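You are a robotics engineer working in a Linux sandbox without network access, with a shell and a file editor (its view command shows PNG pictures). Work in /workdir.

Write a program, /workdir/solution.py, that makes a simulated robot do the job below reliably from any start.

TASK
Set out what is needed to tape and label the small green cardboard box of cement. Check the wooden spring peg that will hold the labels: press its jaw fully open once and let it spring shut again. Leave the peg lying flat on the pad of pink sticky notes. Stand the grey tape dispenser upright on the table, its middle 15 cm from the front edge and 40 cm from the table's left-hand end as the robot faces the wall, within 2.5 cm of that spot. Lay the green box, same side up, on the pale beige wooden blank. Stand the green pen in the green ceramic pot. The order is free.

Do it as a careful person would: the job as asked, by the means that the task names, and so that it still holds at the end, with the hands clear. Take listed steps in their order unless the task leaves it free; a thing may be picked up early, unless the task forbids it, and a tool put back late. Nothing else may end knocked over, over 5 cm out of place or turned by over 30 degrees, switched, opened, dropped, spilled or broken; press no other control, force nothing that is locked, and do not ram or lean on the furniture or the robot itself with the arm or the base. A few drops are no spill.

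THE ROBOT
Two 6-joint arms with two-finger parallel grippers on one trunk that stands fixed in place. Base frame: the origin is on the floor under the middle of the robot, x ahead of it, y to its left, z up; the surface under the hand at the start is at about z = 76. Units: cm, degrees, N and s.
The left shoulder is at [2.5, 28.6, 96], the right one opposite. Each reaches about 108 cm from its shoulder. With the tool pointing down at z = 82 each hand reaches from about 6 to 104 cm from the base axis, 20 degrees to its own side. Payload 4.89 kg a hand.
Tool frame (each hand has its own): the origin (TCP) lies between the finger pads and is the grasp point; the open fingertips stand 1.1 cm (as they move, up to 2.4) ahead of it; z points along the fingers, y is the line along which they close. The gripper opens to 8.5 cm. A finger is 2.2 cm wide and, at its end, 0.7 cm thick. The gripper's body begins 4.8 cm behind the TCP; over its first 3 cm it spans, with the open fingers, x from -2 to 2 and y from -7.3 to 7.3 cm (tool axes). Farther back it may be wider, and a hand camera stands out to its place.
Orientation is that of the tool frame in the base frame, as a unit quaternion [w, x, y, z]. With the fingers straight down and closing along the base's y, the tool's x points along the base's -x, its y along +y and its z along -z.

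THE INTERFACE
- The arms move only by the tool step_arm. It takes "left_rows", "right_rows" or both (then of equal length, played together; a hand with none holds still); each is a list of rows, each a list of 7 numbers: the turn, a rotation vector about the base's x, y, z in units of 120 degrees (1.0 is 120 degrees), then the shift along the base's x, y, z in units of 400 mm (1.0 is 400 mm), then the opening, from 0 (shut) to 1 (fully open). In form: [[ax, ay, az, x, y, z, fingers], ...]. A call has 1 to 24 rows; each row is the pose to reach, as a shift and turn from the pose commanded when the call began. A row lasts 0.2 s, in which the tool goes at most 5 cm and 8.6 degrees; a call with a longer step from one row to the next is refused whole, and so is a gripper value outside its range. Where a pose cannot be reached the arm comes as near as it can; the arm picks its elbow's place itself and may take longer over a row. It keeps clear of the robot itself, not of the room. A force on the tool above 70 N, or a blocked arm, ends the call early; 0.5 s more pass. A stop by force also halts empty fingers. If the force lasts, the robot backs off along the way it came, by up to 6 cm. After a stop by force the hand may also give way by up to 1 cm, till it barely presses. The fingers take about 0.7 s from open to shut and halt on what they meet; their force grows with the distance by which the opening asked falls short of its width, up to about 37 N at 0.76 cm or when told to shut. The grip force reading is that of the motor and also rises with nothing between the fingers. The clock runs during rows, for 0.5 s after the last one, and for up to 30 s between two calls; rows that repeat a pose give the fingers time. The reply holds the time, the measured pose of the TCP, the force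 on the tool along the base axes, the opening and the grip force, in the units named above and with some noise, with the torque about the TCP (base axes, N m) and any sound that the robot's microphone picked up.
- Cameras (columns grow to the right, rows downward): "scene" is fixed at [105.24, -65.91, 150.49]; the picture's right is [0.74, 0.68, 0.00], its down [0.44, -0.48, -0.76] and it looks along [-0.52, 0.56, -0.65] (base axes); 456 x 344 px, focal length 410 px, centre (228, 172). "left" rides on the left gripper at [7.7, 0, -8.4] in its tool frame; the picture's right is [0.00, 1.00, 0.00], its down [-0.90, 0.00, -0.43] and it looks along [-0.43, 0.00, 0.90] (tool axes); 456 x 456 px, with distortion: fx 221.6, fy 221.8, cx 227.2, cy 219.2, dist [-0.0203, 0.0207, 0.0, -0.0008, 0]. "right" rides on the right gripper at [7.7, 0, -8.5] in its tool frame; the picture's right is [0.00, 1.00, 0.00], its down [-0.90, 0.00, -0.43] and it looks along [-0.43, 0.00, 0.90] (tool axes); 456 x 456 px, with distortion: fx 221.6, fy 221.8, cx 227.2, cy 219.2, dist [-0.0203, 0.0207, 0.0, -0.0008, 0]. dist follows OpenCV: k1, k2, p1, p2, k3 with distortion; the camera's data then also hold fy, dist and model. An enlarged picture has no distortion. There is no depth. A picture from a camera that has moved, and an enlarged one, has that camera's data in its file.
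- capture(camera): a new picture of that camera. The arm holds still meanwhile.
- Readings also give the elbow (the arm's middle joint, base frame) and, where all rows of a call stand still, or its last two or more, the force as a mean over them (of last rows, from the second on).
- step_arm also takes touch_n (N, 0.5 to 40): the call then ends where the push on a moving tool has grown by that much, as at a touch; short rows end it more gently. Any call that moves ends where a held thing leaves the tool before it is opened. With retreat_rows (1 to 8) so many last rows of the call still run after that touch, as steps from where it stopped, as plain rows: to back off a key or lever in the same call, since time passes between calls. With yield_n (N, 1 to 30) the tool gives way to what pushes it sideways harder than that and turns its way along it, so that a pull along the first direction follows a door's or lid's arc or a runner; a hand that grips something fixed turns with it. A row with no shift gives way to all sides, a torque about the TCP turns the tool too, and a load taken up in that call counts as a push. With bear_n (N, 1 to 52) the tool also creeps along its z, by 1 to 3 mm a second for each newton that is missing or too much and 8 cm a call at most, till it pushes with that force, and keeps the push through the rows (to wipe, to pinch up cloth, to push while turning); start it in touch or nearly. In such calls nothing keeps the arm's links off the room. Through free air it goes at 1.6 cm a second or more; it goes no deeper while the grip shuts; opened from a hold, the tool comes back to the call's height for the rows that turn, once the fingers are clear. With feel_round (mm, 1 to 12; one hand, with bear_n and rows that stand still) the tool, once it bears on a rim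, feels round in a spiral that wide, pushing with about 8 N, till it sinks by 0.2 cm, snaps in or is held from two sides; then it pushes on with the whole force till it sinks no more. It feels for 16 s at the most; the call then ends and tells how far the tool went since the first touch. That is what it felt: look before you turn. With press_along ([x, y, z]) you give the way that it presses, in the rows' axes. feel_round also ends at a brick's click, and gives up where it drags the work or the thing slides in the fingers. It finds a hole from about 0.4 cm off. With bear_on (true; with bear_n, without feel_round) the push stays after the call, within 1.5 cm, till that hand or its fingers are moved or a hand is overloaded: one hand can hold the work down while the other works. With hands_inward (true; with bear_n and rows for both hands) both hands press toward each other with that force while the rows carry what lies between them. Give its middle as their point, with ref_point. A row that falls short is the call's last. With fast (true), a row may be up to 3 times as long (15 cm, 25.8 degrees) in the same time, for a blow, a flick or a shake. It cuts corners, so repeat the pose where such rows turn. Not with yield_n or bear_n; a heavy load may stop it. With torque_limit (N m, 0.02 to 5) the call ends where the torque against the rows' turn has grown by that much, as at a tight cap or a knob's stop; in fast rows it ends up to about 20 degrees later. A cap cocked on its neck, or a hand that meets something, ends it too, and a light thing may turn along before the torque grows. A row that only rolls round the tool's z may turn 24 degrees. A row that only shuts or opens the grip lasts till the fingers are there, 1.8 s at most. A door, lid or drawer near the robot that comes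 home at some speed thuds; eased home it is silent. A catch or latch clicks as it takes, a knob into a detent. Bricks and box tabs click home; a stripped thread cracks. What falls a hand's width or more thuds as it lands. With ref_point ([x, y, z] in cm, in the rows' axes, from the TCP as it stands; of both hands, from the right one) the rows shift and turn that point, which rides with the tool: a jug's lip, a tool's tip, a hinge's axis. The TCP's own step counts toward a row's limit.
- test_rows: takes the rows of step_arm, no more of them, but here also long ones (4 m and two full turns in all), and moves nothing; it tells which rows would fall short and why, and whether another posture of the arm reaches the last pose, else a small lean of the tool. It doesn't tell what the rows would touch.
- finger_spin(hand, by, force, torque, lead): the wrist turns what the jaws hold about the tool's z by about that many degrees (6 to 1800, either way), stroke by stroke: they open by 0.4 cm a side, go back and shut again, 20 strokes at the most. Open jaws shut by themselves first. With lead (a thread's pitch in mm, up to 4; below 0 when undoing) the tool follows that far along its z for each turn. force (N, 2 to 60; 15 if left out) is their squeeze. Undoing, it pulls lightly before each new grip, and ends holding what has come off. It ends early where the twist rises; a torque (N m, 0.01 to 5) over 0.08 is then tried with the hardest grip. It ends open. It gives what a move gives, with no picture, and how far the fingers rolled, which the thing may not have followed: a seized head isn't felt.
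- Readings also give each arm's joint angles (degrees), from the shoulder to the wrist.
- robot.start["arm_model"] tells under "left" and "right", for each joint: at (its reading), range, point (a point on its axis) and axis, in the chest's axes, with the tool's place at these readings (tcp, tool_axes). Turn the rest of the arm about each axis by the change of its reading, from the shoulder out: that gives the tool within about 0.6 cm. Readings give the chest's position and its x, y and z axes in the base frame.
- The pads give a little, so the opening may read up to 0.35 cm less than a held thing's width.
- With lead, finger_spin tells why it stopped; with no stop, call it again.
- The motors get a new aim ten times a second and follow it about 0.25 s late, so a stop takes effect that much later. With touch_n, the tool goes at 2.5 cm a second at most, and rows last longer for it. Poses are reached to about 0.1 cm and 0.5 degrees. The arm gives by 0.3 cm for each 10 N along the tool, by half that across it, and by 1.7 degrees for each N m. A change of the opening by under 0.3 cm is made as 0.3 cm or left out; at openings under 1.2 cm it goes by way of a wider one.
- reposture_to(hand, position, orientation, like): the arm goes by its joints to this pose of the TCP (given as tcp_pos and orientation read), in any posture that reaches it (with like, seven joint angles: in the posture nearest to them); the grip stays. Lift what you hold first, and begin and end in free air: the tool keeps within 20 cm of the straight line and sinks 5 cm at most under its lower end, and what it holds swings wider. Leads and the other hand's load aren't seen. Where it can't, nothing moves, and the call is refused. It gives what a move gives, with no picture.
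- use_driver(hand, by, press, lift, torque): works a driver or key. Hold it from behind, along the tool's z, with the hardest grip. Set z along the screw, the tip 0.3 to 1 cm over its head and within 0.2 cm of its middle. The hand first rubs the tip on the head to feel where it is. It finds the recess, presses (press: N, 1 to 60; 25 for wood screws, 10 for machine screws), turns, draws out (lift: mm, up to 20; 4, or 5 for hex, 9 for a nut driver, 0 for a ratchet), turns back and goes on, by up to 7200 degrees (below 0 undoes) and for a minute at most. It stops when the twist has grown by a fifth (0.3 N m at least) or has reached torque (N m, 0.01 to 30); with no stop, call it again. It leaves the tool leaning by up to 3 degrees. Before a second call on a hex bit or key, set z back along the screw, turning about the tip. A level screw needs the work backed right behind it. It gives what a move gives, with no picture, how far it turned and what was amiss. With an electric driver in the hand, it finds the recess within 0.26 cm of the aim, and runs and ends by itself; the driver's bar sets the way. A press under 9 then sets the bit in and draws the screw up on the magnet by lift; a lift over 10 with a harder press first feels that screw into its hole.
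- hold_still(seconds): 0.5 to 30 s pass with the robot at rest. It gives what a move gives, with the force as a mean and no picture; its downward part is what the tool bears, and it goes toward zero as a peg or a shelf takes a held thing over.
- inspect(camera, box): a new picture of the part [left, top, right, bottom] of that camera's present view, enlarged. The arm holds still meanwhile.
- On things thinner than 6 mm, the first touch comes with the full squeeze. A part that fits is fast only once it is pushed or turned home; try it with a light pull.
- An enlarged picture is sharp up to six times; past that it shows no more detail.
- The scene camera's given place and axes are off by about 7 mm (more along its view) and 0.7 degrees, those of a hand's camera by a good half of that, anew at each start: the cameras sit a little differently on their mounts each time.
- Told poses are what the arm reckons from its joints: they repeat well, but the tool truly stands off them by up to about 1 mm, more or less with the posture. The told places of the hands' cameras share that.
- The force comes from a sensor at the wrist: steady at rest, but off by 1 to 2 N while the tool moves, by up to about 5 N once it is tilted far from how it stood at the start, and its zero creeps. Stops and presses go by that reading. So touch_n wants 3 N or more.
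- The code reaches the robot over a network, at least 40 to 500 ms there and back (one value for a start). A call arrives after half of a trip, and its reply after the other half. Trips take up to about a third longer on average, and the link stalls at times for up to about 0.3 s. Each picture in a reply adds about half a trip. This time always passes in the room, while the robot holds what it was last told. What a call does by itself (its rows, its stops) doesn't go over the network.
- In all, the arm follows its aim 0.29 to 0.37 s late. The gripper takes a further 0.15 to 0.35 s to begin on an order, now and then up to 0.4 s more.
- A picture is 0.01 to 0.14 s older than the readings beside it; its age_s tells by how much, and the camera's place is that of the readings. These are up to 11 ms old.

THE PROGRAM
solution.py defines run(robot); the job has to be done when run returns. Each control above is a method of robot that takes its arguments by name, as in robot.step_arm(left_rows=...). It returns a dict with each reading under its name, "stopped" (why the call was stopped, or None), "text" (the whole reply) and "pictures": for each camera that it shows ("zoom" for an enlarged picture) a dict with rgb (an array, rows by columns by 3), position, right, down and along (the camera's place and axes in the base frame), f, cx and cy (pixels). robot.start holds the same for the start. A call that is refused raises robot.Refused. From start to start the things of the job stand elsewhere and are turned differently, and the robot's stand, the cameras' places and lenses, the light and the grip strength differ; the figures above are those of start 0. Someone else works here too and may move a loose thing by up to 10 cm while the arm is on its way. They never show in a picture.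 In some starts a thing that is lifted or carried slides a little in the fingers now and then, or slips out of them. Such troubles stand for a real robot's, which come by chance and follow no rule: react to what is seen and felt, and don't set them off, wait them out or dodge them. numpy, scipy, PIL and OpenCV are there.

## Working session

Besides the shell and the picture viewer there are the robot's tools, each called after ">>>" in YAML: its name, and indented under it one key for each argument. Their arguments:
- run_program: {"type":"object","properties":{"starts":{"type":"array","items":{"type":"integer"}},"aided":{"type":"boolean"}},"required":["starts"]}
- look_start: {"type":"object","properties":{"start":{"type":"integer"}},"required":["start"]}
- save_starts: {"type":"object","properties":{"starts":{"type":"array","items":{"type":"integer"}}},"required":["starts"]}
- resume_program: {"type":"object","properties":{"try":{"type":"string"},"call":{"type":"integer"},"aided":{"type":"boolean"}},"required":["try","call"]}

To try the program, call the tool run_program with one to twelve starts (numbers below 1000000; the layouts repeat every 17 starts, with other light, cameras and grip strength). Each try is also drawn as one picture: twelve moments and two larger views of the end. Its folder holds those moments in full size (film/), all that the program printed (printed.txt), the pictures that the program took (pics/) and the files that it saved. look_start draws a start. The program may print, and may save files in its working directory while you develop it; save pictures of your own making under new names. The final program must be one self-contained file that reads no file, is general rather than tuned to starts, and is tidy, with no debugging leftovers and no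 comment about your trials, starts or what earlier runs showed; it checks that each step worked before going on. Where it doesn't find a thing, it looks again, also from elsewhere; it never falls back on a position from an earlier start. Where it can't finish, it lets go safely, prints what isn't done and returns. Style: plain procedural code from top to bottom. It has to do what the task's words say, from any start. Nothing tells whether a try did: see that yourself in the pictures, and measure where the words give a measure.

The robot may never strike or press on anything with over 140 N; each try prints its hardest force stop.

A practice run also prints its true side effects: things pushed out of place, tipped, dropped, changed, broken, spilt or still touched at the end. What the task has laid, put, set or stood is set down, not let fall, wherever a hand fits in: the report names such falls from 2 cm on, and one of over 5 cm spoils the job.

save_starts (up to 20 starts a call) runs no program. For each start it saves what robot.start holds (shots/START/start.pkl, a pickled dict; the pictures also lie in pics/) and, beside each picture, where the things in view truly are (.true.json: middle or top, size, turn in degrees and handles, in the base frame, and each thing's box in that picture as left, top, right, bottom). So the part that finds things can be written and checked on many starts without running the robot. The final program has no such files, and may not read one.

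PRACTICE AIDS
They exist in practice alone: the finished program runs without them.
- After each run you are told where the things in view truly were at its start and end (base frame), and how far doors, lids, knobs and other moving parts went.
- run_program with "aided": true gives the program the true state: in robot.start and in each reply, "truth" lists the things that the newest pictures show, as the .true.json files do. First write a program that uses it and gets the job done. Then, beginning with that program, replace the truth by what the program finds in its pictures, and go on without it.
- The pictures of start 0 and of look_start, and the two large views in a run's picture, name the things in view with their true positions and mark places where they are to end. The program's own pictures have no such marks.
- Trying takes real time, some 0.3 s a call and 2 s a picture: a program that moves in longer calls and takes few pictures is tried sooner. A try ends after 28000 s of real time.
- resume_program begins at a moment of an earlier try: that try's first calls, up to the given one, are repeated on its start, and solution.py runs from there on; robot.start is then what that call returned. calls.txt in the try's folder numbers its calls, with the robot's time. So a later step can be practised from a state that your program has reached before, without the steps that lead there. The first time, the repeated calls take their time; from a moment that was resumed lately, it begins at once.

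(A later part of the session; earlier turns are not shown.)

>>> run_program:
  starts: [19,20,21,24,26,28,30,32]
  aided: true

```text
start 19: the program ran to its end; ended at 128 s after 95 calls; force stops 0; side effects: none; picture: runs/007_start19/film.png
truly, at the start (base frame, cm): peg jaw middle [64.5, -29.8, 76.9], turned to -0.0 degrees (shut 0.0, open 14.0); spring peg middle [63.9, -30.1, 76.3], turned 25.0 degrees; sticky notes middle [50.5, -14.3, 76.5], turned -128.0 degrees; tape dispenser middle [55.9, 10.8, 79.6], turned -90.0 degrees; table front top [53.0, -5.0, 76.0], turned -90.0 degrees; pen middle [62.0, 22.0, 76.5], turned -90.0 degrees; stick pot middle [81.7, 17.8, 79.7], turned -175.0 degrees; cement box middle [85.6, 8.6, 78.3], turned 23.0 degrees; wood blank middle [81.3, 41.8, 76.3], turned 1.0 degrees; wood blank middle [70.0, 41.0, 76.3], turned -94.0 degrees; sponge middle [80.0, 32.0, 77.6]; glue brush middle [88.5, 38.0, 76.5], turned -82.0 degrees
truly, at the end (base frame, cm): peg jaw middle [51.1, -13.9, 77.9], turned to -0.0 degrees (shut 0.0, open 14.0); spring peg middle [50.6, -14.2, 77.3], turned 29.0 degrees; sticky notes middle [50.5, -14.3, 76.5], turned -128.0 degrees; tape dispenser middle [55.0, 35.0, 79.6], turned -90.0 degrees; table front top [53.0, -5.0, 76.0], turned -90.0 degrees; pen middle [81.6, 16.4, 82.4], turned -82.0 degrees; stick pot middle [81.7, 17.9, 79.7], turned -176.0 degrees; cement box middle [81.4, 41.7, 78.9], turned -29.0 degrees; wood blank middle [81.3, 41.8, 76.3], turned 1.0 degrees; sponge middle [80.0, 32.0, 77.6]; glue jar lid middle [97.0, 6.3, 83.8], turned -52.0 degrees; white glue jar middle [97.0, 6.3, 80.1], turned -52.0 degrees; crystal cluster middle [82.4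, 1.0, 76.5], turned -90.0 degrees; glue brush middle [88.5, 38.0, 76.5], turned -82.0 degrees; scalloped plaque middle [100.7, 22.4, 76.2], turned -90.0 degrees; craft glue tube cap middle [92.4, -2.3, 78.2], turned -86.0 degrees
truly, parts that move: peg jaw turns from 0 (shut) to 14 (open) degrees: -0 at the start, -0 to 14 on the way, -0 at the end; cement box flap turns from 0 (shut) to 150 (open) degrees: -0 at the start, -0 to -0 on the way, -0 at the end
press 0.27 6.6
press 0.84 9.5
press 0.89 16.5
plan peg right 0.42 [ 63.9 -30.1  78.6  25.    0. ]
carry peg 0.11 [[64.0, -30.2, 82.1, 25.1, -0.4], [57.2, -22.2, 82.1, 27.3, -0.2], [50.5, -14.3, 82.1, 29.5, 0.0]]
  in hand peg [ 0.02 -0.01  0.06] tilt 1 of 0 w 0.95
set down peg True [ 0.05  0.06  0.04 -0.32 -0.31]
   placed peg [50.6, -14.2, 77.3] 29.0 tilt 0 51.4
plan dispenser left 1.64 [ 55.9  10.8  79.2 -90.    0. ]
carry dispenser 0.54 [[55.8, 10.8, 81.7, -89.8, 0.1], [55.4, 22.9, 81.7, -89.9, 0.0], [55.0, 35.0, 81.7, -90.0, 0.0]]
  in hand dispenser [0.02 0.02 0.08] tilt 0 of 0 w 5.81
set down dispenser True [0.02 0.01 0.05 0.   0.  ]
   placed dispenser [55.0, 35.0, 79.6] -90.0 tilt 0 77.4
plan box left 10.44 [ 84.4   8.2  79.   26.  -30. ]
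carry box 5.85 [[84.4, 8.2, 88.1, 25.8, -29.9], [82.3, 25.3, 88.1, -1.6, -30.0], [80.3, 42.4, 88.1, -29.0, -30.0]]
  in hand box [-0.14 -0.01  0.08] tilt 0 of 0 w 1.94
set down box True [-0.03  0.01 -0.    0.19 -0.07]
   placed box [81.4, 41.7, 78.9] -29.0 tilt 1 103.0
plan pen left 1.89 [ 62.   18.4  78.8 270.   25. ]
carry pen 0.45 [[62.0, 18.4, 96.2, -90.3, 25.1], [71.9, 18.4, 96.2, -90.2, -11.0], [81.7, 18.4, 96.2, -90.0, -47.0]]
  in hand pen [-0.04 -0.11  0.04] tilt 72 of 72 w 0.95
set down pen True [-0.03 -0.01 -0.19  0.19 -0.08]
   placed pen [81.6, 16.4, 82.4] -82.0 tilt 55 128.1

start 20: the program crashed; ended at 107 s after 68 calls; force stops 0; side effects: none; picture: runs/007_start20/film.png
truly, at the start (base frame, cm): peg jaw middle [68.8, -5.6, 76.9], turned to -0.0 degrees (shut 0.0, open 14.0); spring peg middle [68.4, -6.1, 76.3], turned 49.0 degrees; sticky notes middle [50.8, -38.2, 76.5], turned 167.0 degrees; tape dispenser middle [56.8, 7.3, 79.6], turned -90.0 degrees; table front top [58.0, -10.0, 76.0], turned -90.0 degrees; pen middle [62.4, 18.2, 76.5], turned 169.0 degrees; stick pot middle [76.2, 14.0, 79.7], turned -99.0 degrees; cement box middle [87.3, 5.3, 78.3], turned -107.0 degrees; wood blank middle [75.0, 25.0, 76.3], turned -87.0 degrees; wood blank middle [75.0, 36.0, 76.3], turned -94.0 degrees
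truly, at the end (base frame, cm): peg jaw middle [51.2, -37.7, 77.9], turned to -0.0 degrees (shut 0.0, open 14.0); spring peg middle [50.8, -38.3, 77.3], turned 54.0 degrees; sticky notes middle [50.8, -38.2, 76.5], turned 167.0 degrees; tape dispenser middle [60.0, 30.0, 79.6], turned -90.0 degrees; table front top [58.0, -10.0, 76.0], turned -90.0 degrees; pen middle [62.4, 18.2, 76.5], turned 169.0 degrees; stick pot middle [76.2, 14.0, 79.7], turned -99.0 degrees; cement box middle [87.3, 5.3, 78.3], turned -107.0 degrees; wood blank middle [75.0, 25.0, 76.3], turned -87.0 degrees; wood blank middle [75.0, 36.0, 76.3], turned -94.0 degrees; sponge middle [85.0, 27.0, 77.6]; glue brush middle [93.5, 33.0, 76.5], turned -82.0 degrees; polishing cloth middle [81.0, 59.0, 76.1], its own corners [[73.2, 65.3, 76.1], [74.6, 51.5, 76.1], [88.4, 53.1, 76.1], [86.8, 66.8, 76.1]], 96% lying open
truly, parts that move: peg jaw turns from 0 (shut) to 14 (open) degrees: -0 at the start, -0 to -0 on the way, -0 at the end; cement box flap turns from 0 (shut) to 150 (open) degrees: -0 at the start, -0 to -0 on the way, -0 at the end
 0.01 -360.09   -0.26]
   placed peg [50.8, -38.3, 77.3] 54.0 tilt 0 74.3
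plan dispenser right 0.57 [56.8  7.3 79.2 90.   0. ]
carry dispenser 0.25 [[56.8, 7.3, 82.7, 90.0, 0.2], [58.4, 18.6, 82.7, 90.0, 0.1], [60.0, 30.0, 82.7, 90.0, 0.0]]
  in hand dispenser [ 0.02 -0.02 -0.03] tilt 0 of 0 w 5.8
set down dispenser True [ 0.01 -0.03  0.02 -0.    0.08]
   placed dispenser [60.0, 30.0, 79.6] -90.0 tilt 0 103.7
plan box left 1.84 [  87.3    5.3   78.8 -107.     0. ]
SETBACK box the right arm fell short of its aim 105.9
Traceback (most recent call last):
  File "solution.py", line 514, in run
    transfer(name)
    ~~~~~~~~^^^^^^
  File "solution.py", line 437, in transfer
    hand, hold = take(name, goal)
                 ~~~~^^^^^^^^^^^^
  File "solution.py", line 417, in take
    travel(hand, hover_over(name, pose))
    ~~~~~~^^^^^^^^^^^^^^^^^^^^^^^^^^^^^^
  File "solution.py", line 177, in travel
    park("right" if hand == "left" else "left")
    ~~~~^^^^^^^^^^^^^^^^^^^^^^^^^^^^^^^^^^^^^^^
  File "solution.py", line 170, in park
    rise(hand)
    ~~~~^^^^^^
  File "solution.py", line 165, in rise
    move(hand, raised(pose, TRAVEL_Z - pose[2]))
    ~~~~^^^^^^^^^^^^^^^^^^^^^^^^^^^^^^^^^^^^^^^^
  File "solution.py", line 143, in move
    return follow({hand: between(chain, stride, turn)}, **options)
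  File "solution.py", line 136, in follow
    raise Setback(f"the {hand} arm fell short of its aim")
<run_path>.Setback: the right arm fell short of its aim

During handling of the above exception, another exception occurred:

Traceback (most recent call last):
  File "solution.py", line 519, in run
    set_opening(hand, max(GRIP[name][0], reading(hand, "grip_width")))
    ~~~~~~~~~~~^^^^^^^^^^^^^^^^^^^^^^^^^^^^^^^^^^^^^^^^^^^^^^^^^^^^^^^
  File "solution.py", line 154, in set_opening
    send({hand: [np.zeros(6)]})
    ~~~~^^^^^^^^^^^^^^^^^^^^^^^
  File "solution.py", line 110, in send
    state["readings"] = state["robot"].step_arm(**options)
                        ~~~~~~~~~~~~~~~~~~~~~~~^^^^^^^^^^^
Refused: 1.0035294117647058 is not a number from 0 to 1

start 21: the program crashed; ended at 103 s after 78 calls; force stops 0; side effects: none; picture: runs/007_start21/film.png
truly, at the start (base frame, cm): peg jaw middle [64.0, -38.2, 76.9], turned to -0.0 degrees (shut 0.0, open 14.0); spring peg middle [63.9, -37.6, 76.3], turned -82.0 degrees; sticky notes middle [47.7, -30.9, 76.5], turned -153.0 degrees; tape dispenser middle [54.3, -11.5, 79.6], turned -90.0 degrees; table front top [53.0, -20.0, 76.0], turned -90.0 degrees; pen middle [59.3, 4.2, 76.5], turned -92.0 degrees; stick pot middle [68.0, 2.9, 79.7], turned 87.0 degrees; cement box middle [87.2, -2.8, 78.3], turned -56.0 degrees; wood blank middle [70.0, 15.0, 76.3], turned -87.0 degrees; brooch base middle [70.0, -50.5, 76.1], turned -90.0 degrees; wood blank middle [70.0, 26.0, 76.3], turned -94.0 degrees; sponge middle [80.0, 17.0, 77.6]; spoon brooch middle [82.7, -21.8, 77.0], turned -90.0 degrees
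truly, at the end (base frame, cm): peg jaw middle [47.8, -31.6, 77.9], turned to -0.0 degrees (shut 0.0, open 14.0); spring peg middle [47.7, -30.9, 77.3], turned -86.0 degrees; sticky notes middle [47.7, -30.9, 76.5], turned -153.0 degrees; tape dispenser middle [55.0, 19.9, 79.6], turned -90.0 degrees; table front top [53.0, -20.0, 76.0], turned -90.0 degrees; pen middle [59.3, 4.2, 76.5], turned -92.0 degrees; stick pot middle [68.0, 2.9, 79.7], turned 87.0 degrees; cement box middle [87.2, -2.8, 78.3], turned -56.0 degrees; wood blank middle [70.0, 15.0, 76.3], turned -87.0 degrees; glue jar lid middle [97.0, -8.7, 83.8], turned -52.0 degrees; cement box flap middle [84.2, 1.6, 77.1], turned to -0.0 degrees (shut 0.0, open 150.0); white glue jar middle [97.0, -8.7, 80.1], turned -52.0 degrees; crystal cluster middle [82.4, -14.0, 76.5], turned -90.0 degrees; craft glue tube cap middle [92.4, -17.3, 78.2], turned -87.0 degrees; scalloped plaque middle [100.7, 7.4, 76.2], turned -90.0 degrees; sponge middle [80.0, 17.0, 77.6]
truly, parts that move: peg jaw turns from 0 (shut) to 14 (open) degrees: -0 at the start, -0 to 14 on the way, -0 at the end; cement box flap turns from 0 (shut) to 150 (open) degrees: -0 at the start, -0 to -0 on the way, -0 at the end
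, 79.6] -90.0 tilt 0 77.2
plan dispenser right 1.23 [54.5 -6.6 79.2 90.   0. ]
carry dispenser 0.86 [[54.5, -6.6, 81.7, 89.9, -0.4], [54.8, 6.7, 81.7, 90.0, -0.2], [55.0, 20.0, 81.7, 90.0, 0.0]]
  in hand dispenser [ 0.1  -0.02  0.63] tilt 1 of 0 w 5.8
set down dispenser True [ 0.05  0.04  0.74  0.4  -0.08]
   placed dispenser [55.0, 19.9, 79.6] -90.0 tilt 0 99.2
plan box right 1.3 [ 87.2  -2.8  78.8 124.    0. ]
SETBACK box the right arm fell short of its aim 103.1
Traceback (most recent call last):
  File "solution.py", line 514, in run
    transfer(name)
    ~~~~~~~~^^^^^^
  File "solution.py", line 437, in transfer
    hand, hold = take(name, goal)
                 ~~~~^^^^^^^^^^^^
  File "solution.py", line 417, in take
    travel(hand, hover_over(name, pose))
    ~~~~~~^^^^^^^^^^^^^^^^^^^^^^^^^^^^^^
  File "solution.py", line 182, in travel
    sweep({hand: raised(pose, max(0.0, TRAVEL_Z - pose[2]))})
    ~~~~~^^^^^^^^^^^^^^^^^^^^^^^^^^^^^^^^^^^^^^^^^^^^^^^^^^^^
  File "solution.py", line 148, in sweep
    follow({hand: between([pose_of(hand), unwound(hand, np.array(goal, float))], 8.0, 16.0)
    ~~~~~~^^^^^^^^^^^^^^^^^^^^^^^^^^^^^^^^^^^^^^^^^^^^^^^^^^^^^^^^^^^^^^^^^^^^^^^^^^^^^^^^^
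  File "solution.py", line 136, in follow
    raise Setback(f"the {hand} arm fell short of its aim")
<run_path>.Setback: the right arm fell short of its aim

During handling of the above exception, another exception occurred:

Traceback (most recent call last):
  File "solution.py", line 519, in run
    set_opening(hand, max(GRIP[name][0], reading(hand, "grip_width")))
    ~~~~~~~~~~~^^^^^^^^^^^^^^^^^^^^^^^^^^^^^^^^^^^^^^^^^^^^^^^^^^^^^^^
  File "solution.py", line 154, in set_opening
    send({hand: [np.zeros(6)]})
    ~~~~^^^^^^^^^^^^^^^^^^^^^^^
  File "solution.py", line 110, in send
    state["readings"] = state["robot"].step_arm(**options)
                        ~~~~~~~~~~~~~~~~~~~~~~~^^^^^^^^^^^
Refused: 1.0023529411764704 is not a number from 0 to 1

start 24: the program ran to its end; ended at 170 s after 99 calls; force stops 0; side effects: none; picture: runs/007_start24/film.png
truly, at the start (base frame, cm): peg jaw middle [53.7, -38.6, 76.9], turned to -0.0 degrees (shut 0.0, open 14.0); sticky notes middle [35.1, -49.2, 76.5], turned 85.0 degrees; tape dispenser middle [46.3, -11.3, 79.6], turned -90.0 degrees; table front top [43.0, -20.0, 76.0], turned -90.0 degrees; pen middle [49.7, 4.5, 76.5], turned 156.0 degrees; stick pot middle [66.4, 3.6, 79.7], turned 92.0 degrees; cement box middle [65.1, -6.3, 78.3], turned -118.0 degrees; wood blank middle [70.2, 29.9, 76.3], turned 115.0 degrees; epoxy resin bottle cap middle [83.1, -29.8, 87.1], turned -88.0 degrees; wood blank middle [60.0, 26.0, 76.3], turned -94.0 degrees; epoxy resin bottle middle [83.1, -29.8, 81.8], turned -88.0 degrees; brooch base middle [60.0, -50.5, 76.1], turned -90.0 degrees; sponge middle [70.0, 17.0, 77.6]; cabochon middle [70.1, -51.2, 76.8], turned -162.0 degrees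; spoon brooch middle [72.7, -21.8, 77.0], turned -90.0 degrees; metal leaf middle [75.2, -52.0, 76.7], turned 143.0 degrees
truly, at the end (base frame, cm): peg jaw middle [34.7, -48.8, 77.9], turned to -0.0 degrees (shut 0.0, open 14.0); spring peg middle [35.1, -49.2, 77.3], turned 130.0 degrees; sticky notes middle [35.1, -49.2, 76.5], turned 85.0 degrees; tape dispenser middle [45.0, 20.0, 79.6], turned -90.0 degrees; table front top [43.0, -20.0, 76.0], turned -90.0 degrees; pen middle [67.6, 3.0, 82.3], turned 160.0 degrees; stick pot middle [66.4, 3.6, 79.7], turned 92.0 degrees; cement box middle [70.2, 29.9, 78.9], turned -65.0 degrees; wood blank middle [70.2, 29.9, 76.3], turned 115.0 degrees; sponge middle [70.0, 17.0, 77.6]; crystal cluster middle [72.4, -14.0, 76.5], turned -90.0 degrees; glue jar lid middle [87.0, -8.7, 83.8], turned -52.0 degrees; glue brush middle [78.5, 23.0, 76.5], turned -82.0 degrees; wood blank middle [60.0, 26.0, 76.3], turned -94.0 degrees; white glue jar middle [87.0, -8.7, 80.1], turned -52.0 degrees; scalloped plaque middle [90.7, 7.4, 76.2], turned -90.0 degrees
truly, parts that move: peg jaw turns from 0 (shut) to 14 (open) degrees: -0 at the start, -0 to 14 on the way, -0 at the end; cement box flap turns from 0 (shut) to 150 (open) degrees: -0 at the start, -0 to -0 on the way, -0 at the end
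press 0.32 7.0
press 0.84 9.6
press 0.88 18.6
plan peg right 2.26 [ 53.5 -39.6  78.7 256.   10. ]
carry peg 0.51 [[53.7, -39.6, 82.2, -104.5, 9.6], [44.5, -44.6, 82.2, -77.2, 9.8], [35.4, -49.5, 82.2, -50.0, 10.0]]
  in hand peg [-0.01  0.02  0.02] tilt 1 of 0 w 0.95
set down peg True [  -0.01   -0.04    0.02 -360.24   -0.04]
   placed peg [35.1, -49.2, 77.3] 130.0 tilt 0 68.6
plan dispenser right 0.62 [ 46.3 -11.3  79.2  90.    0. ]
carry dispenser 0.24 [[46.3, -11.3, 82.7, 90.0, 0.4], [45.6, 4.4, 82.7, 90.0, 0.2], [45.0, 20.0, 82.7, 90.0, 0.0]]
  in hand dispenser [ 0.02 -0.01 -0.03] tilt 0 of 0 w 5.81
set down dispenser True [ 0.03  0.02 -0.01 -0.08 -0.  ]
   placed dispenser [45.0, 20.0, 79.6] -90.0 tilt 0 97.6
plan box left 1.99 [  65.    -6.2   78.9 -117.     0. ]
carry box 0.8 [[65.0, -6.2, 87.9, -117.0, 0.1], [67.6, 11.8, 87.9, -91.0, 0.0], [70.2, 29.9, 87.9, -65.0, 0.0]]
  in hand box [-0.06 -0.    0.14] tilt 0 of 0 w 1.94
set down box True [  -0.03   -0.02    0.13 -359.68   -0.29]
   placed box [70.2, 29.9, 78.9] -65.0 tilt 0 131.7
plan pen left 0.41 [ 53.    3.   78.8 336.   25. ]
  MOVED pen hover [ 49.7   4.5  76.  336. ] [ 45.6   8.7  76.  337. ] 137.5
plan pen left 0.11 [ 48.9   7.3  78.8 337.   25. ]
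carry pen 0.1 [[48.9, 7.3, 96.2, -23.2, 25.0], [57.4, 5.6, 96.2, -26.6, -11.0], [65.9, 3.9, 96.2, -30.0, -47.0]]
  in hand pen [-0.06 -0.01  0.06] tilt 72 of 72 w 1.22
set down pen True [ 0.12 -0.08 -0.41  0.05  0.27]
   placed pen [67.6, 3.0, 82.3] 160.0 tilt 54 169.0

start 26: the program crashed; ended at 96 s after 80 calls; force stops 0; side effects: cement box broken; picture: runs/007_start26/film.png
truly, at the start (base frame, cm): peg jaw middle [67.1, -32.0, 76.9], turned to -0.0 degrees (shut 0.0, open 14.0); spring peg middle [67.0, -32.6, 76.3], turned 82.0 degrees; sticky notes middle [57.7, -25.4, 76.5], turned -160.0 degrees; tape dispenser middle [53.3, -5.3, 79.6], turned -90.0 degrees; table front top [53.0, -20.0, 76.0], turned -90.0 degrees; pen middle [62.0, 7.0, 76.5], turned -90.0 degrees; stick pot middle [79.0, 3.3, 79.7], turned -2.0 degrees; cement box middle [76.8, -5.7, 78.3], turned -17.0 degrees; wood blank middle [69.2, 11.0, 76.3], turned 161.0 degrees; wood blank middle [70.0, 26.0, 76.3], turned -94.0 degrees
truly, at the end (base frame, cm): peg jaw middle [57.9, -24.8, 77.9], turned to -0.0 degrees (shut 0.0, open 14.0); spring peg middle [57.6, -25.4, 77.3], turned 65.0 degrees; sticky notes middle [57.7, -25.4, 76.5], turned -160.0 degrees; tape dispenser middle [55.0, 20.1, 79.6], turned -90.0 degrees; table front top [53.0, -20.0, 76.0], turned -90.0 degrees; pen middle [62.0, 7.0, 76.5], turned -90.0 degrees; stick pot middle [79.0, 3.6, 79.7], turned -2.0 degrees; cement box middle [69.1, 11.1, 78.9], turned -4.0 degrees; wood blank middle [69.2, 11.0, 76.3], turned 161.0 degrees; cement box flap middle [63.8, 11.5, 77.7], turned to -0.0 degrees (shut 0.0, open 150.0); sponge middle [80.0, 17.0, 77.6]; wood blank middle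 [70.0, 26.0, 76.3], turned -94.0 degrees; glue brush middle [88.5, 23.0, 76.5], turned -82.0 degrees; crystal cluster middle [82.4, -14.0, 76.5], turned -90.0 degrees; glue jar lid middle [97.0, -8.7, 83.8], turned -52.0 degrees; scalloped plaque middle [100.7, 7.4, 76.2], turned -90.0 degrees
truly, parts that move: peg jaw turns from 0 (shut) to 14 (open) degrees: -0 at the start, -0 to 14 on the way, -0 at the end; cement box flap turns from 0 (shut) to 150 (open) degrees: -0 at the start, -0 to -0 on the way, -0 at the end
 [54.2, 7.3, 81.7, 90.0, -0.0], [55.0, 20.0, 81.7, 90.0, 0.0]]
  in hand dispenser [-0.08  0.1   0.02] tilt 0 of 0 w 5.8
set down dispenser True [0.05 0.04 0.01 0.16 0.08]
   placed dispenser [55.0, 20.1, 79.6] -90.0 tilt 0 71.2
plan box right 14.07 [ 77.6  -5.9  79.  -17.   20. ]
carry box 3.13 [[77.8, -5.5, 83.1, -6.9, 20.0], [63.0, -2.4, 83.1, -5.5, 20.0], [70.0, 10.9, 83.1, -4.0, 20.0]]
  in hand box [0.08 0.07 0.02] tilt 0 of 0 w 1.85
set down box True [   0.01   -0.02    0.01 -360.05   -0.17]
   placed box [69.1, 11.1, 78.9] -4.0 tilt 1 94.7
plan pen right 2.36 [ 62.    3.4  78.8 270.   25. ]
SETBACK pen the right arm fell short of its aim 96.1
Traceback (most recent call last):
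  File "solution.py", line 514, in run
    transfer(name)
    ~~~~~~~~^^^^^^
  File "solution.py", line 437, in transfer
    hand, hold = take(name, goal)
                 ~~~~^^^^^^^^^^^^
  File "solution.py", line 417, in take
    travel(hand, hover_over(name, pose))
    ~~~~~~^^^^^^^^^^^^^^^^^^^^^^^^^^^^^^
  File "solution.py", line 180, in travel
    rise(hand)
    ~~~~^^^^^^
  File "solution.py", line 165, in rise
    move(hand, raised(pose, TRAVEL_Z - pose[2]))
    ~~~~^^^^^^^^^^^^^^^^^^^^^^^^^^^^^^^^^^^^^^^^
  File "solution.py", line 143, in move
    return follow({hand: between(chain, stride, turn)}, **options)
  File "solution.py", line 136, in follow
    raise Setback(f"the {hand} arm fell short of its aim")
<run_path>.Setback: the right arm fell short of its aim

During handling of the above exception, another exception occurred:

Traceback (most recent call last):
  File "solution.py", line 519, in run
    set_opening(hand, max(GRIP[name][0], reading(hand, "grip_width")))
    ~~~~~~~~~~~^^^^^^^^^^^^^^^^^^^^^^^^^^^^^^^^^^^^^^^^^^^^^^^^^^^^^^^
  File "solution.py", line 154, in set_opening
    send({hand: [np.zeros(6)]})
    ~~~~^^^^^^^^^^^^^^^^^^^^^^^
  File "solution.py", line 110, in send
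    state["readings"] = state["robot"].step_arm(**options)
                        ~~~~~~~~~~~~~~~~~~~~~~~^^^^^^^^^^^
Refused: 1.0035294117647058 is not a number from 0 to 1

start 28: the program ran to its end; ended at 215 s after 129 calls; force stops 0; side effects: none; picture: runs/007_start28/film.png
truly, at the start (base frame, cm): peg jaw middle [53.2, -38.8, 76.9], turned to -0.0 degrees (shut 0.0, open 14.0); spring peg middle [52.7, -39.2, 76.3], turned 36.0 degrees; sticky notes middle [38.8, -39.8, 76.5], turned 116.0 degrees; tape dispenser middle [41.1, 1.5, 79.6], turned -90.0 degrees; table front top [38.0, -15.0, 76.0], turned -90.0 degrees; pen middle [43.5, 14.4, 76.5], turned 5.0 degrees; stick pot middle [59.0, 9.0, 79.7], turned -90.0 degrees; cement box middle [76.7, 2.2, 78.3], turned -27.0 degrees; wood blank middle [66.9, 7.9, 76.3], turned -89.0 degrees; epoxy resin bottle cap middle [78.1, -24.8, 87.1], turned -88.0 degrees; sponge middle [65.0, 22.0, 77.6]; glue brush middle [73.5, 28.0, 76.5], turned -82.0 degrees; spoon brooch middle [67.7, -16.8, 77.0], turned -90.0 degrees; epoxy resin bottle middle [78.1, -24.8, 81.8], turned -88.0 degrees; wood blank middle [55.0, 31.0, 76.3], turned -94.0 degrees; paper sheet middle [68.0, -15.2, 76.0], its own corners [[54.1, 2.5, 76.0], [54.1, -33.0, 76.0], [82.0, -33.0, 76.0], [82.0, 2.5, 76.0]], 100% lying open
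truly, at the end (base frame, cm): peg jaw middle [39.4, -39.5, 77.9], turned to -0.0 degrees (shut 0.0, open 14.0); spring peg middle [38.8, -39.8, 77.3], turned 26.0 degrees; sticky notes middle [38.8, -39.8, 76.5], turned 116.0 degrees; tape dispenser middle [40.1, 25.0, 79.6], turned -89.0 degrees; table front top [38.0, -15.0, 76.0], turned -90.0 degrees; pen middle [60.4, 9.2, 82.4], turned 13.0 degrees; stick pot middle [59.0, 9.0, 79.7], turned -90.0 degrees; cement box middle [66.8, 7.9, 78.9], turned 121.0 degrees; wood blank middle [66.9, 7.9, 76.3], turned -89.0 degrees; cement box flap middle [69.5, 3.4, 77.7], turned to -0.0 degrees (shut 0.0, open 150.0); sponge middle [65.0, 22.0, 77.6]; crystal cluster middle [67.4, -9.0, 76.5], turned -90.0 degrees; wood blank middle [55.0, 31.0, 76.3], turned -94.0 degrees; glue jar lid middle [82.0, -3.7, 83.8], turned -52.0 degrees; glue brush middle [73.5, 28.0, 76.5], turned -82.0 degrees; white glue jar middle [82.0, -3.7, 80.1], turned -52.0 degrees
truly, parts that move: peg jaw turns from 0 (shut) to 14 (open) degrees: -0 at the start, -0 to 14 on the way, -0 at the end; top third findings cabinet drawer slides from 0 (shut) to 125 (open) mm: 0 at the start, 0 to 0 on the way, 0 at the end; top second findings cabinet drawer slides from 0 (shut) to 125 (open) mm: 0 at the start, 0 to 0 on the way, 0 at the end; top right findings cabinet drawer slides from 0 (shut) to 125 (open) mm: 0 at the start, 0 to 0 on the way, 0 at the end; cement box flap turns from 0 (shut) to 150 (open) degrees: -0 at the start, -0 to -0 on the way, -0 at the end
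press 0.26 6.4
press 0.83 10.9
press 0.86 17.9
plan peg right 3.56 [ 53.  -39.   78.7  36.   10. ]
carry peg 0.34 [[53.2, -38.9, 82.2, 35.9, 10.0], [46.2, -39.3, 82.2, 30.9, 10.0], [39.2, -39.6, 82.2, 26.0, 10.0]]
  in hand peg [-0.02 -0.03 -0.02] tilt 1 of 0 w 0.95
set down peg True [   0.04    0.01   -0.03 -360.23    0.05]
   placed peg [38.8, -39.8, 77.3] 26.0 tilt 0 67.3
plan dispenser right 0.5 [41.1  1.5 79.2 90.   0. ]
carry dispenser 0.21 [[41.1, 1.5, 82.7, 89.8, 0.0], [40.6, 13.2, 82.7, 89.9, 0.0], [40.0, 25.0, 82.7, 90.0, 0.0]]
SETBACK dispenser it slipped out of the fingers 87.1
   lost dispenser [41.0, 1.4, 79.6] -89.0 tilt 0 91.9
plan dispenser right 0.51 [41.   1.4 79.2 91.   0. ]
carry dispenser 0.21 [[41.0, 1.4, 82.7, 91.0, 0.0], [40.5, 13.2, 82.7, 91.0, 0.0], [40.0, 25.0, 82.7, 91.0, 0.0]]
  in hand dispenser [0.01 0.01 0.07] tilt 0 of 0 w 5.81
set down dispenser True [ 0.04 -0.02  0.08 -0.03  0.  ]
   placed dispenser [40.1, 25.0, 79.6] -89.0 tilt 0 116.6
plan box right 8.61 [ 76.    2.6  79.  153.   20. ]
carry box 5.39 [[76.0, 2.6, 89.1, 153.0, 19.7], [71.6, 4.9, 89.1, 47.0, 19.9], [67.3, 7.2, 89.1, -59.0, 20.0]]
  in hand box [-0.15 -0.06  0.44] tilt 1 of 0 w 2.01
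set down box True [-0.05 -0.03  0.48 -0.08 -0.01]
   placed box [66.8, 7.9, 78.9] 121.0 tilt 0 151.2
plan pen right 1.43 [ 47.1  14.7  78.8 365.   25. ]
carry pen 0.21 [[47.1, 14.7, 96.2, 5.1, 24.8], [52.8, 11.8, 96.2, 10.1, -11.1], [58.5, 8.9, 96.2, 15.0, -47.0]]
SETBACK pen it slipped out of the fingers 166.2
   lost pen [43.7, 14.4, 76.5] 6.0 tilt 0 171.6
plan pen right 1.41 [ 47.3  14.8  78.8 366.   25. ]
carry pen 0.21 [[47.3, 14.8, 96.2, 6.0, 24.9], [52.9, 11.8, 96.2, 10.5, -11.1], [58.5, 8.9, 96.2, 15.0, -47.0]]
SETBACK pen it slipped out of the fingers 183.5
   lost pen [45.0, 14.2, 76.5] 4.0 tilt 0 188.5
plan pen right 1.93 [ 48.2  14.4  78.7 364.   15. ]
carry pen 0.21 [[48.2, 14.5, 95.8, 4.0, 15.2], [53.3, 11.7, 95.8, 2.0, -20.9], [58.3, 9.0, 95.8, 0.0, -57.0]]
  in hand pen [ 0.03 -0.18  0.06] tilt 72 of 72 w 0.95
set down pen True [ 0.05  0.03 -0.02  0.35 -0.13]
   placed pen [60.4, 9.2, 82.4] 13.0 tilt 60 214.4

start 30: the program ran to its end; ended at 129 s after 96 calls; force stops 0; side effects: cement box broken; picture: runs/007_start30/film.png
truly, at the start (base frame, cm): peg jaw middle [58.0, -18.8, 76.9], turned to -0.0 degrees (shut 0.0, open 14.0); spring peg middle [58.6, -18.7, 76.3], turned -168.0 degrees; sticky notes middle [62.5, -37.0, 76.5], turned -73.0 degrees; tape dispenser middle [56.7, -3.1, 79.6], turned -90.0 degrees; table front top [53.0, -20.0, 76.0], turned -90.0 degrees; pen middle [62.0, 7.0, 76.5], turned -90.0 degrees; stick pot middle [76.4, 5.0, 79.7], turned -174.0 degrees; cement box middle [86.8, -9.2, 78.3], turned -83.0 degrees; wood blank middle [63.6, 36.2, 76.3], turned 155.0 degrees; wood blank middle [70.0, 26.0, 76.3], turned -94.0 degrees; sponge middle [80.0, 17.0, 77.6]; polishing cloth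 middle [76.0, 49.0, 76.1], its own corners [[68.2, 55.3, 76.1], [69.6, 41.5, 76.1], [83.4, 43.1, 76.1], [81.8, 56.8, 76.1]], 96% lying open
truly, at the end (base frame, cm): peg jaw middle [61.9, -36.9, 77.9], turned to -0.0 degrees (shut 0.0, open 14.0); spring peg middle [62.5, -37.0, 77.3], turned 175.0 degrees; sticky notes middle [62.5, -37.0, 76.5], turned -73.0 degrees; tape dispenser middle [55.0, 20.0, 79.6], turned -90.0 degrees; table front top [53.0, -20.0, 76.0], turned -90.0 degrees; pen middle [76.2, 3.5, 82.3], turned -86.0 degrees; stick pot middle [76.4, 5.0, 79.7], turned -173.0 degrees; cement box middle [63.6, 36.2, 78.9], turned -25.0 degrees; wood blank middle [63.6, 36.2, 76.3], turned 155.0 degrees; sponge middle [80.0, 17.0, 77.6]; glue brush middle [88.5, 23.0, 76.5], turned -82.0 degrees; glue jar lid middle [97.0, -8.7, 83.8], turned -52.0 degrees; wood blank middle [70.0, 26.0, 76.3], turned -94.0 degrees; crystal cluster middle [82.4, -14.0, 76.5], turned -90.0 degrees; white glue jar middle [97.0, -8.7, 80.1], turned -52.0 degrees; scalloped plaque middle [100.7, 7.4, 76.2], turned -90.0 degrees
truly, parts that move: peg jaw turns from 0 (shut) to 14 (open) degrees: -0 at the start, -0 to 14 on the way, -0 at the end; cement box flap turns from 0 (shut) to 150 (open) degrees: -0 at the start, -0 to -0 on the way, -0 at the end
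press 0.28 7.2
press 0.8 9.8
press 0.85 16.4
plan peg right 0.17 [ 58.6 -18.7  78.6  12.    0. ]
carry peg 0.17 [[58.5, -18.7, 82.1, 12.3, 0.0], [60.5, -27.8, 82.1, 3.4, 0.0], [62.5, -37.0, 82.1, -5.5, 0.0]]
  in hand peg [-0.   -0.02 -0.09] tilt 0 of 0 w 0.96
set down peg True [ 0.04  0.01 -0.06 -0.    0.23]
   placed peg [62.5, -37.0, 77.3] 175.0 tilt 0 50.0
plan dispenser right 0.63 [56.7 -3.1 79.2 90.   0. ]
carry dispenser 0.27 [[56.7, -3.1, 81.7, 90.0, -0.2], [55.8, 8.4, 81.7, 90.0, -0.1], [55.0, 20.0, 81.7, 90.0, 0.0]]
  in hand dispenser [ 0.01 -0.06  0.02] tilt 0 of 0 w 5.8
set down dispenser True [ 0.    0.    0.06  0.   -0.16]
   placed dispenser [55.0, 20.0, 79.6] -90.0 tilt 0 72.3
plan box left 5.47 [ 86.7  -8.   79.  -83.  -30. ]
carry box 0.67 [[86.6, -8.0, 84.1, -83.0, -30.1], [85.1, 20.0, 84.1, -54.0, -30.0], [62.5, 36.7, 84.1, -25.0, -30.0]]
  in hand box [0.21 0.04 0.33] tilt 1 of 0 w 1.79
set down box True [  -0.      0.02    0.35 -360.1    -0.03]
   placed box [63.6, 36.2, 78.9] -25.0 tilt 0 103.5
plan pen left 1.76 [ 62.    3.4  78.8 270.   25. ]
carry pen 0.39 [[62.0, 3.4, 96.2, -89.9, 25.1], [69.2, 4.5, 96.2, -89.9, -11.0], [76.4, 5.6, 96.2, -90.0, -47.0]]
  in hand pen [-0.05 -0.1  -0.04] tilt 72 of 72 w 0.96
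set down pen True [ 0.   -0.   -0.12  0.35 -0.  ]
   placed pen [76.2, 3.5, 82.3] -86.0 tilt 58 128.6

start 32: the program ran to its end; ended at 123 s after 95 calls; force stops 0; side effects: none; picture: runs/007_start32/film.png
truly, at the start (base frame, cm): peg jaw middle [52.9, -24.3, 76.9], turned to -0.0 degrees (shut 0.0, open 14.0); spring peg middle [53.4, -24.7, 76.3], turned 144.0 degrees; sticky notes middle [35.3, -27.6, 76.5], turned -160.0 degrees; tape dispenser middle [39.4, -11.3, 79.6], turned -90.0 degrees; table front top [43.0, -20.0, 76.0], turned -90.0 degrees; pen middle [46.8, 1.2, 76.5], turned 169.0 degrees; stick pot middle [67.8, 2.5, 79.7], turned 2.0 degrees; cement box middle [69.6, -5.9, 78.3], turned -159.0 degrees; wood blank middle [58.2, 13.2, 76.3], turned -98.0 degrees; wood blank middle [60.0, 26.0, 76.3], turned -94.0 degrees; sponge middle [70.0, 17.0, 77.6]; epoxy resin bottle cap middle [83.1, -29.8, 87.1], turned -88.0 degrees; glue brush middle [78.5, 23.0, 76.5], turned -82.0 degrees; epoxy resin bottle middle [83.1, -29.8, 81.8], turned -88.0 degrees; brooch base middle [60.0, -50.5, 76.1], turned -90.0 degrees; spoon brooch middle [72.7, -21.8, 77.0], turned -90.0 degrees
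truly, at the end (base frame, cm): peg jaw middle [34.8, -27.1, 77.9], turned to -0.0 degrees (shut 0.0, open 14.0); spring peg middle [35.2, -27.6, 77.3], turned 132.0 degrees; sticky notes middle [35.3, -27.6, 76.5], turned -160.0 degrees; tape dispenser middle [45.0, 20.0, 79.6], turned -90.0 degrees; table front top [43.0, -20.0, 76.0], turned -90.0 degrees; pen middle [69.1, 2.2, 82.3], turned 175.0 degrees; stick pot middle [67.8, 2.5, 79.7], turned 3.0 degrees; cement box middle [58.1, 13.2, 78.9], turned -98.0 degrees; wood blank middle [58.2, 13.2, 76.3], turned -98.0 degrees; sponge middle [70.0, 17.0, 77.6]; glue jar lid middle [87.0, -8.7, 83.8], turned -52.0 degrees; crystal cluster middle [72.4, -14.0, 76.5], turned -90.0 degrees; white glue jar middle [87.0, -8.7, 80.1], turned -52.0 degrees; glue brush middle [78.5, 23.0, 76.5], turned -82.0 degrees; wood blank middle [60.0, 26.0, 76.3], turned -94.0 degrees; craft glue tube cap middle [82.4, -17.3, 78.2], turned -87.0 degrees
truly, parts that move: peg jaw turns from 0 (shut) to 14 (open) degrees: -0 at the start, -0 to 14 on the way, -0 at the end; cement box flap turns from 0 (shut) to 150 (open) degrees: -0 at the start, -0 to -0 on the way, -0 at the end; dial turns from 0 (shut) to 355 (open) degrees: 0 at the start, 0 to 0 on the way, 0 at the end
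press 0.26 6.9
press 0.85 9.4
press 0.89 16.5
plan peg left 0.9 [ 53.4 -24.7  78.6 324.    0. ]
carry peg 0.15 [[53.5, -24.7, 82.1, -36.0, -0.1], [44.4, -26.1, 82.1, -41.8, -0.1], [35.3, -27.6, 82.1, -47.5, 0.0]]
  in hand peg [ 0.06 -0.06  0.  ] tilt 0 of 0 w 0.96
set down peg True [-0.02 -0.03  0.03 -0.04  0.1 ]
   placed peg [35.2, -27.6, 77.3] 132.0 tilt 0 52.5
plan dispenser left 0.68 [ 39.4 -11.3  79.2 -90.    0. ]
carry dispenser 0.43 [[39.4, -11.3, 81.7, -90.0, -0.3], [30.4, 6.5, 81.7, -90.0, -0.2], [45.0, 20.0, 81.7, -90.0, 0.0]]
  in hand dispenser [-0.11 -0.03  0.01] tilt 0 of 0 w 5.8
set down dispenser True [ 0.02  0.01  0.04 -0.08  0.32]
   placed dispenser [45.0, 20.0, 79.6] -90.0 tilt 0 75.1
plan box left 9.53 [ 68.5  -6.3  79.   22.  -30. ]
carry box 1.05 [[68.5, -6.3, 88.1, 21.9, -30.1], [63.3, 2.8, 88.1, 52.0, -30.0], [58.0, 12.0, 88.1, 82.0, -30.0]]
  in hand box [ 0.01 -0.01 -0.03] tilt 0 of 0 w 2.12
set down box True [-0.01 -0.   -0.04  0.19 -0.14]
   placed box [58.1, 13.2, 78.9] -98.0 tilt 0 98.1
plan pen left 0.18 [ 50.3   0.5  78.8 349.   25. ]
carry pen 0.07 [[50.4, 0.5, 96.2, -11.0, 25.0], [58.8, 1.6, 96.2, -13.0, -11.0], [67.3, 2.6, 96.2, -15.0, -47.0]]
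  in hand pen [0.09 0.02 0.02] tilt 72 of 72 w 1.2
set down pen True [ 0.02 -0.02 -0.21 -0.03  0.03]
   placed pen [69.1, 2.2, 82.3] 175.0 tilt 55 122.6
```

```bash
cd /workdir; for s in 20 21 26; do echo == $s; grep -E "press|MOVED|SETB|lost|in hand|plan" runs/007_start$s/printed.txt | grep -v "^ *File\|hand, hold" | cut -c1-120 | head -14; done; sed -n '20,42p' runs/007_start20/calls.txt | tr '\n' ';'; echo; cat > dev/rd.py <<'E'
import pickle,sys,numpy as np
L=pickle.load(open(sys.argv[1]+'/log.pkl','rb'))
for i,e in enumerate(L):
    if e['name']==sys.argv[2]:
        print(i,e['tag'],e['clock'],e['pose'].round(1),[(t['centre'],t.get('yaw'),t.get('now')) for t in e['truth'] if t['name'] in sys.argv[3:]])
E
python3 dev/rd.py runs/007_start20 peg 'spring peg' 'peg jaw'; python3 dev/rd.py runs/007_start26 box 'cement box' 'stick pot'; grep -n -A3 -B3 -E "^[0-9]+ (87|166|183)\." runs/007_start28/calls.txt | tr '\n' ';'
```

```text
== 20
  MOVED peg low [68.4 -6.1 76.  49. ] [63.1 -5.4 76.  61. ] 33.5
press 0.43 -0.2
press 1.18 -1.3
press 1.2 5.3
  MOVED peg pressed [68.4 -6.1 76.  49. ] [63.1 -5.4 76.  61. ] 40.6
plan peg right 0.55 [68.4 -6.1 78.6 49.   0. ]
  MOVED peg hover [68.4 -6.1 76.  49. ] [63.1 -5.4 76.  61. ] 48.4
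plan peg right 0.91 [63.1 -5.4 78.6 61.   0. ]
  in hand peg [ 0.   -0.05  0.05] tilt 1 of 0 w 0.96
plan dispenser right 0.57 [56.8  7.3 79.2 90.   0. ]
  in hand dispenser [ 0.02 -0.02 -0.03] tilt 0 of 0 w 5.8
plan box left 1.84 [  87.3    5.3   78.8 -107.     0. ]
SETBACK box the right arm fell short of its aim 105.9
== 21
press 0.21 5.1
press 0.78 7.6
press 0.89 15.0
plan peg right 0.89 [ 63.9 -37.6  78.6 -82.    0. ]
  in hand peg [-0.06  0.01  0.04] tilt 0 of 0 w 0.96
plan dispenser right 1.25 [ 54.3 -11.5  79.2  90.    0. ]
SETBACK dispenser it slipped out of the fingers 72.4
   lost dispenser [54.5, -6.6, 79.6] -90.0 tilt 0 77.2
plan dispenser right 1.23 [54.5 -6.6 79.2 90.   0. ]
  in hand dispenser [ 0.1  -0.02  0.63] tilt 1 of 0 w 5.8
plan box right 1.3 [ 87.2  -2.8  78.8 124.    0. ]
SETBACK box the right arm fell short of its aim 103.1
== 26
press 0.25 6.4
press 0.81 9.6
press 0.9 16.4
plan peg right 0.96 [ 67.  -32.6  78.6  82.    0. ]
  in hand peg [0.07 0.08 0.04] tilt 0 of 0 w 0.95
plan dispenser right 0.63 [53.3 -5.3 79.2 90.   0. ]
  in hand dispenser [-0.08  0.1   0.02] tilt 0 of 0 w 5.8
plan box right 14.07 [ 77.6  -5.9  79.  -17.   20. ]
  in hand box [0.08 0.07 0.02] tilt 0 of 0 w 1.85
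plan pen right 2.36 [ 62.    3.4  78.8 270.   25. ]
SETBACK pen the right arm fell short of its aim 96.1
20 27.1 s step_arm;21 29.7 s step_arm;22 30.1 s capture;23 30.8 s inspect;24 33.5 s step_arm;25 34.0 s capture;26 36.3 s step_arm;27 38.5 s step_arm;28 40.6 s step_arm;29 41.0 s capture;30 42.7 s step_arm;31 44.4 s step_arm;32 46.7 s step_arm;33 48.4 s step_arm;34 48.8 s capture;35 50.7 s step_arm;36 52.0 s step_arm;37 53.9 s step_arm;38 54.3 s capture;39 56.4 s step_arm;40 56.9 s capture;41 59.0 s step_arm;42 60.6 s step_arm;
12 side 29.7 [ 65.3  -3.5  84.3 -41.1   0.2] [([68.8, -5.6, 76.9], None, -0.0), ([68.4, -6.1, 76.3], 49.0, None)]
13 zoom 29.7 [ 65.3  -3.5  84.3 -41.1   0.2] [([68.8, -5.6, 76.9], None, -0.0), ([68.4, -6.1, 76.3], 49.0, None)]
14 low 33.5 [ 66.1  -8.7  80.4 -40.6   0. ] [([63.4, -4.9, 76.9], None, -0.0), ([63.1, -5.4, 76.3], 61.0, None)]
15 pressed 40.6 [ 66.1  -8.7  78.4 -40.6   0. ] [([63.4, -4.9, 76.9], None, -0.0), ([63.1, -5.4, 76.3], 61.0, None)]
16 hover 48.4 [68.4 -6.1 84.2 48.8  0.1] [([63.4, -4.9, 76.9], None, -0.0), ([63.1, -5.4, 76.3], 61.0, None)]
17 hover 53.9 [63.1 -5.4 84.2 60.9 -0.1] [([63.4, -4.9, 76.9], None, -0.0), ([63.1, -5.4, 76.3], 61.0, None)]
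18 low 56.4 [63.1 -5.5 80.3 60.8  0. ] [([63.4, -4.9, 76.9], None, -0.0), ([63.1, -5.4, 76.3], 61.0, None)]
19 held 64.5 [ 50.8 -38.2  82.   54.4   0.3] [([51.1, -37.7, 80.3], None, -0.0), ([50.8, -38.2, 79.7], 54.0, None)]
20 placed 74.3 [ 50.8 -38.2  85.8  54.4  -0.3] [([51.2, -37.7, 77.9], None, -0.0), ([50.8, -38.3, 77.3], 54.0, None)]
24 hover 76.1 [ 77.7  -5.9  87.6 -17.2  20. ] [([79.0, 3.3, 79.7], -2.0, None), ([76.9, -5.4, 78.3], -7.0, None)]
25 low 78.1 [77.6 -5.5 84.1 -6.7 20.1] [([79.0, 3.3, 79.7], -2.0, None), ([76.9, -5.4, 78.3], -7.0, None)]
26 held 87.2 [70.  11.  83.1 -4.  20.3] [([79.0, 3.6, 79.7], -2.0, None), ([69.1, 11.1, 82.4], -4.0, None)]
27 placed 94.7 [70.  10.9 89.2 -4.  19.7] [([79.0, 3.6, 79.7], -2.0, None), ([69.1, 11.1, 78.9], -4.0, None)]
52-52 78.2 s capture;53-53 81.7 s step_arm;54-54 84.2 s step_arm;55:55 87.1 s step_arm;56-56 88.9 s step_arm;57-57 90.6 s step_arm;58-58 91.9 s step_arm;--;97-97 160.5 s capture;98-98 162.7 s step_arm;99-99 164.5 s step_arm;100:100 166.2 s step_arm;101-101 167.8 s step_arm;102-102 169.2 s step_arm;103-103 171.6 s step_arm;--;108-108 177.7 s capture;109-109 179.8 s step_arm;110-110 181.6 s step_arm;111:111 183.5 s step_arm;112-112 185.1 s step_arm;113-113 186.4 s step_arm;114-114 188.5 s step_arm;
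```

```bash
cd /workdir; cat > dev/lm.py <<'E'
import pickle,sys,numpy as np
from PIL import Image, ImageDraw
def sheet(items,out,cols,size):
    rows=(len(items)+cols-1)//cols; M=Image.new('RGB',(size*cols,size*rows))
    for k,(lab,a) in enumerate(items):
        im=Image.fromarray(a).convert('RGB'); s=size/max(im.size); im=im.resize((int(im.width*s),int(im.height*s)),Image.LANCZOS)
        ImageDraw.Draw(im).text((3,3),lab,fill=(255,0,255)); M.paste(im,((k%cols)*size,(k//cols)*size))
    M.save(out)
if __name__=='__main__':
    L=pickle.load(open(sys.argv[1]+'/log.pkl','rb'))
    sheet([(f"{i} {e['name']} {e['tag']}",e['pic']['rgb']) for i,e in enumerate(L) if e['tag']!='survey'],'out/a.png',5,300)
E
python3 dev/lm.py runs/007_start32
```

```text
(no output)
```

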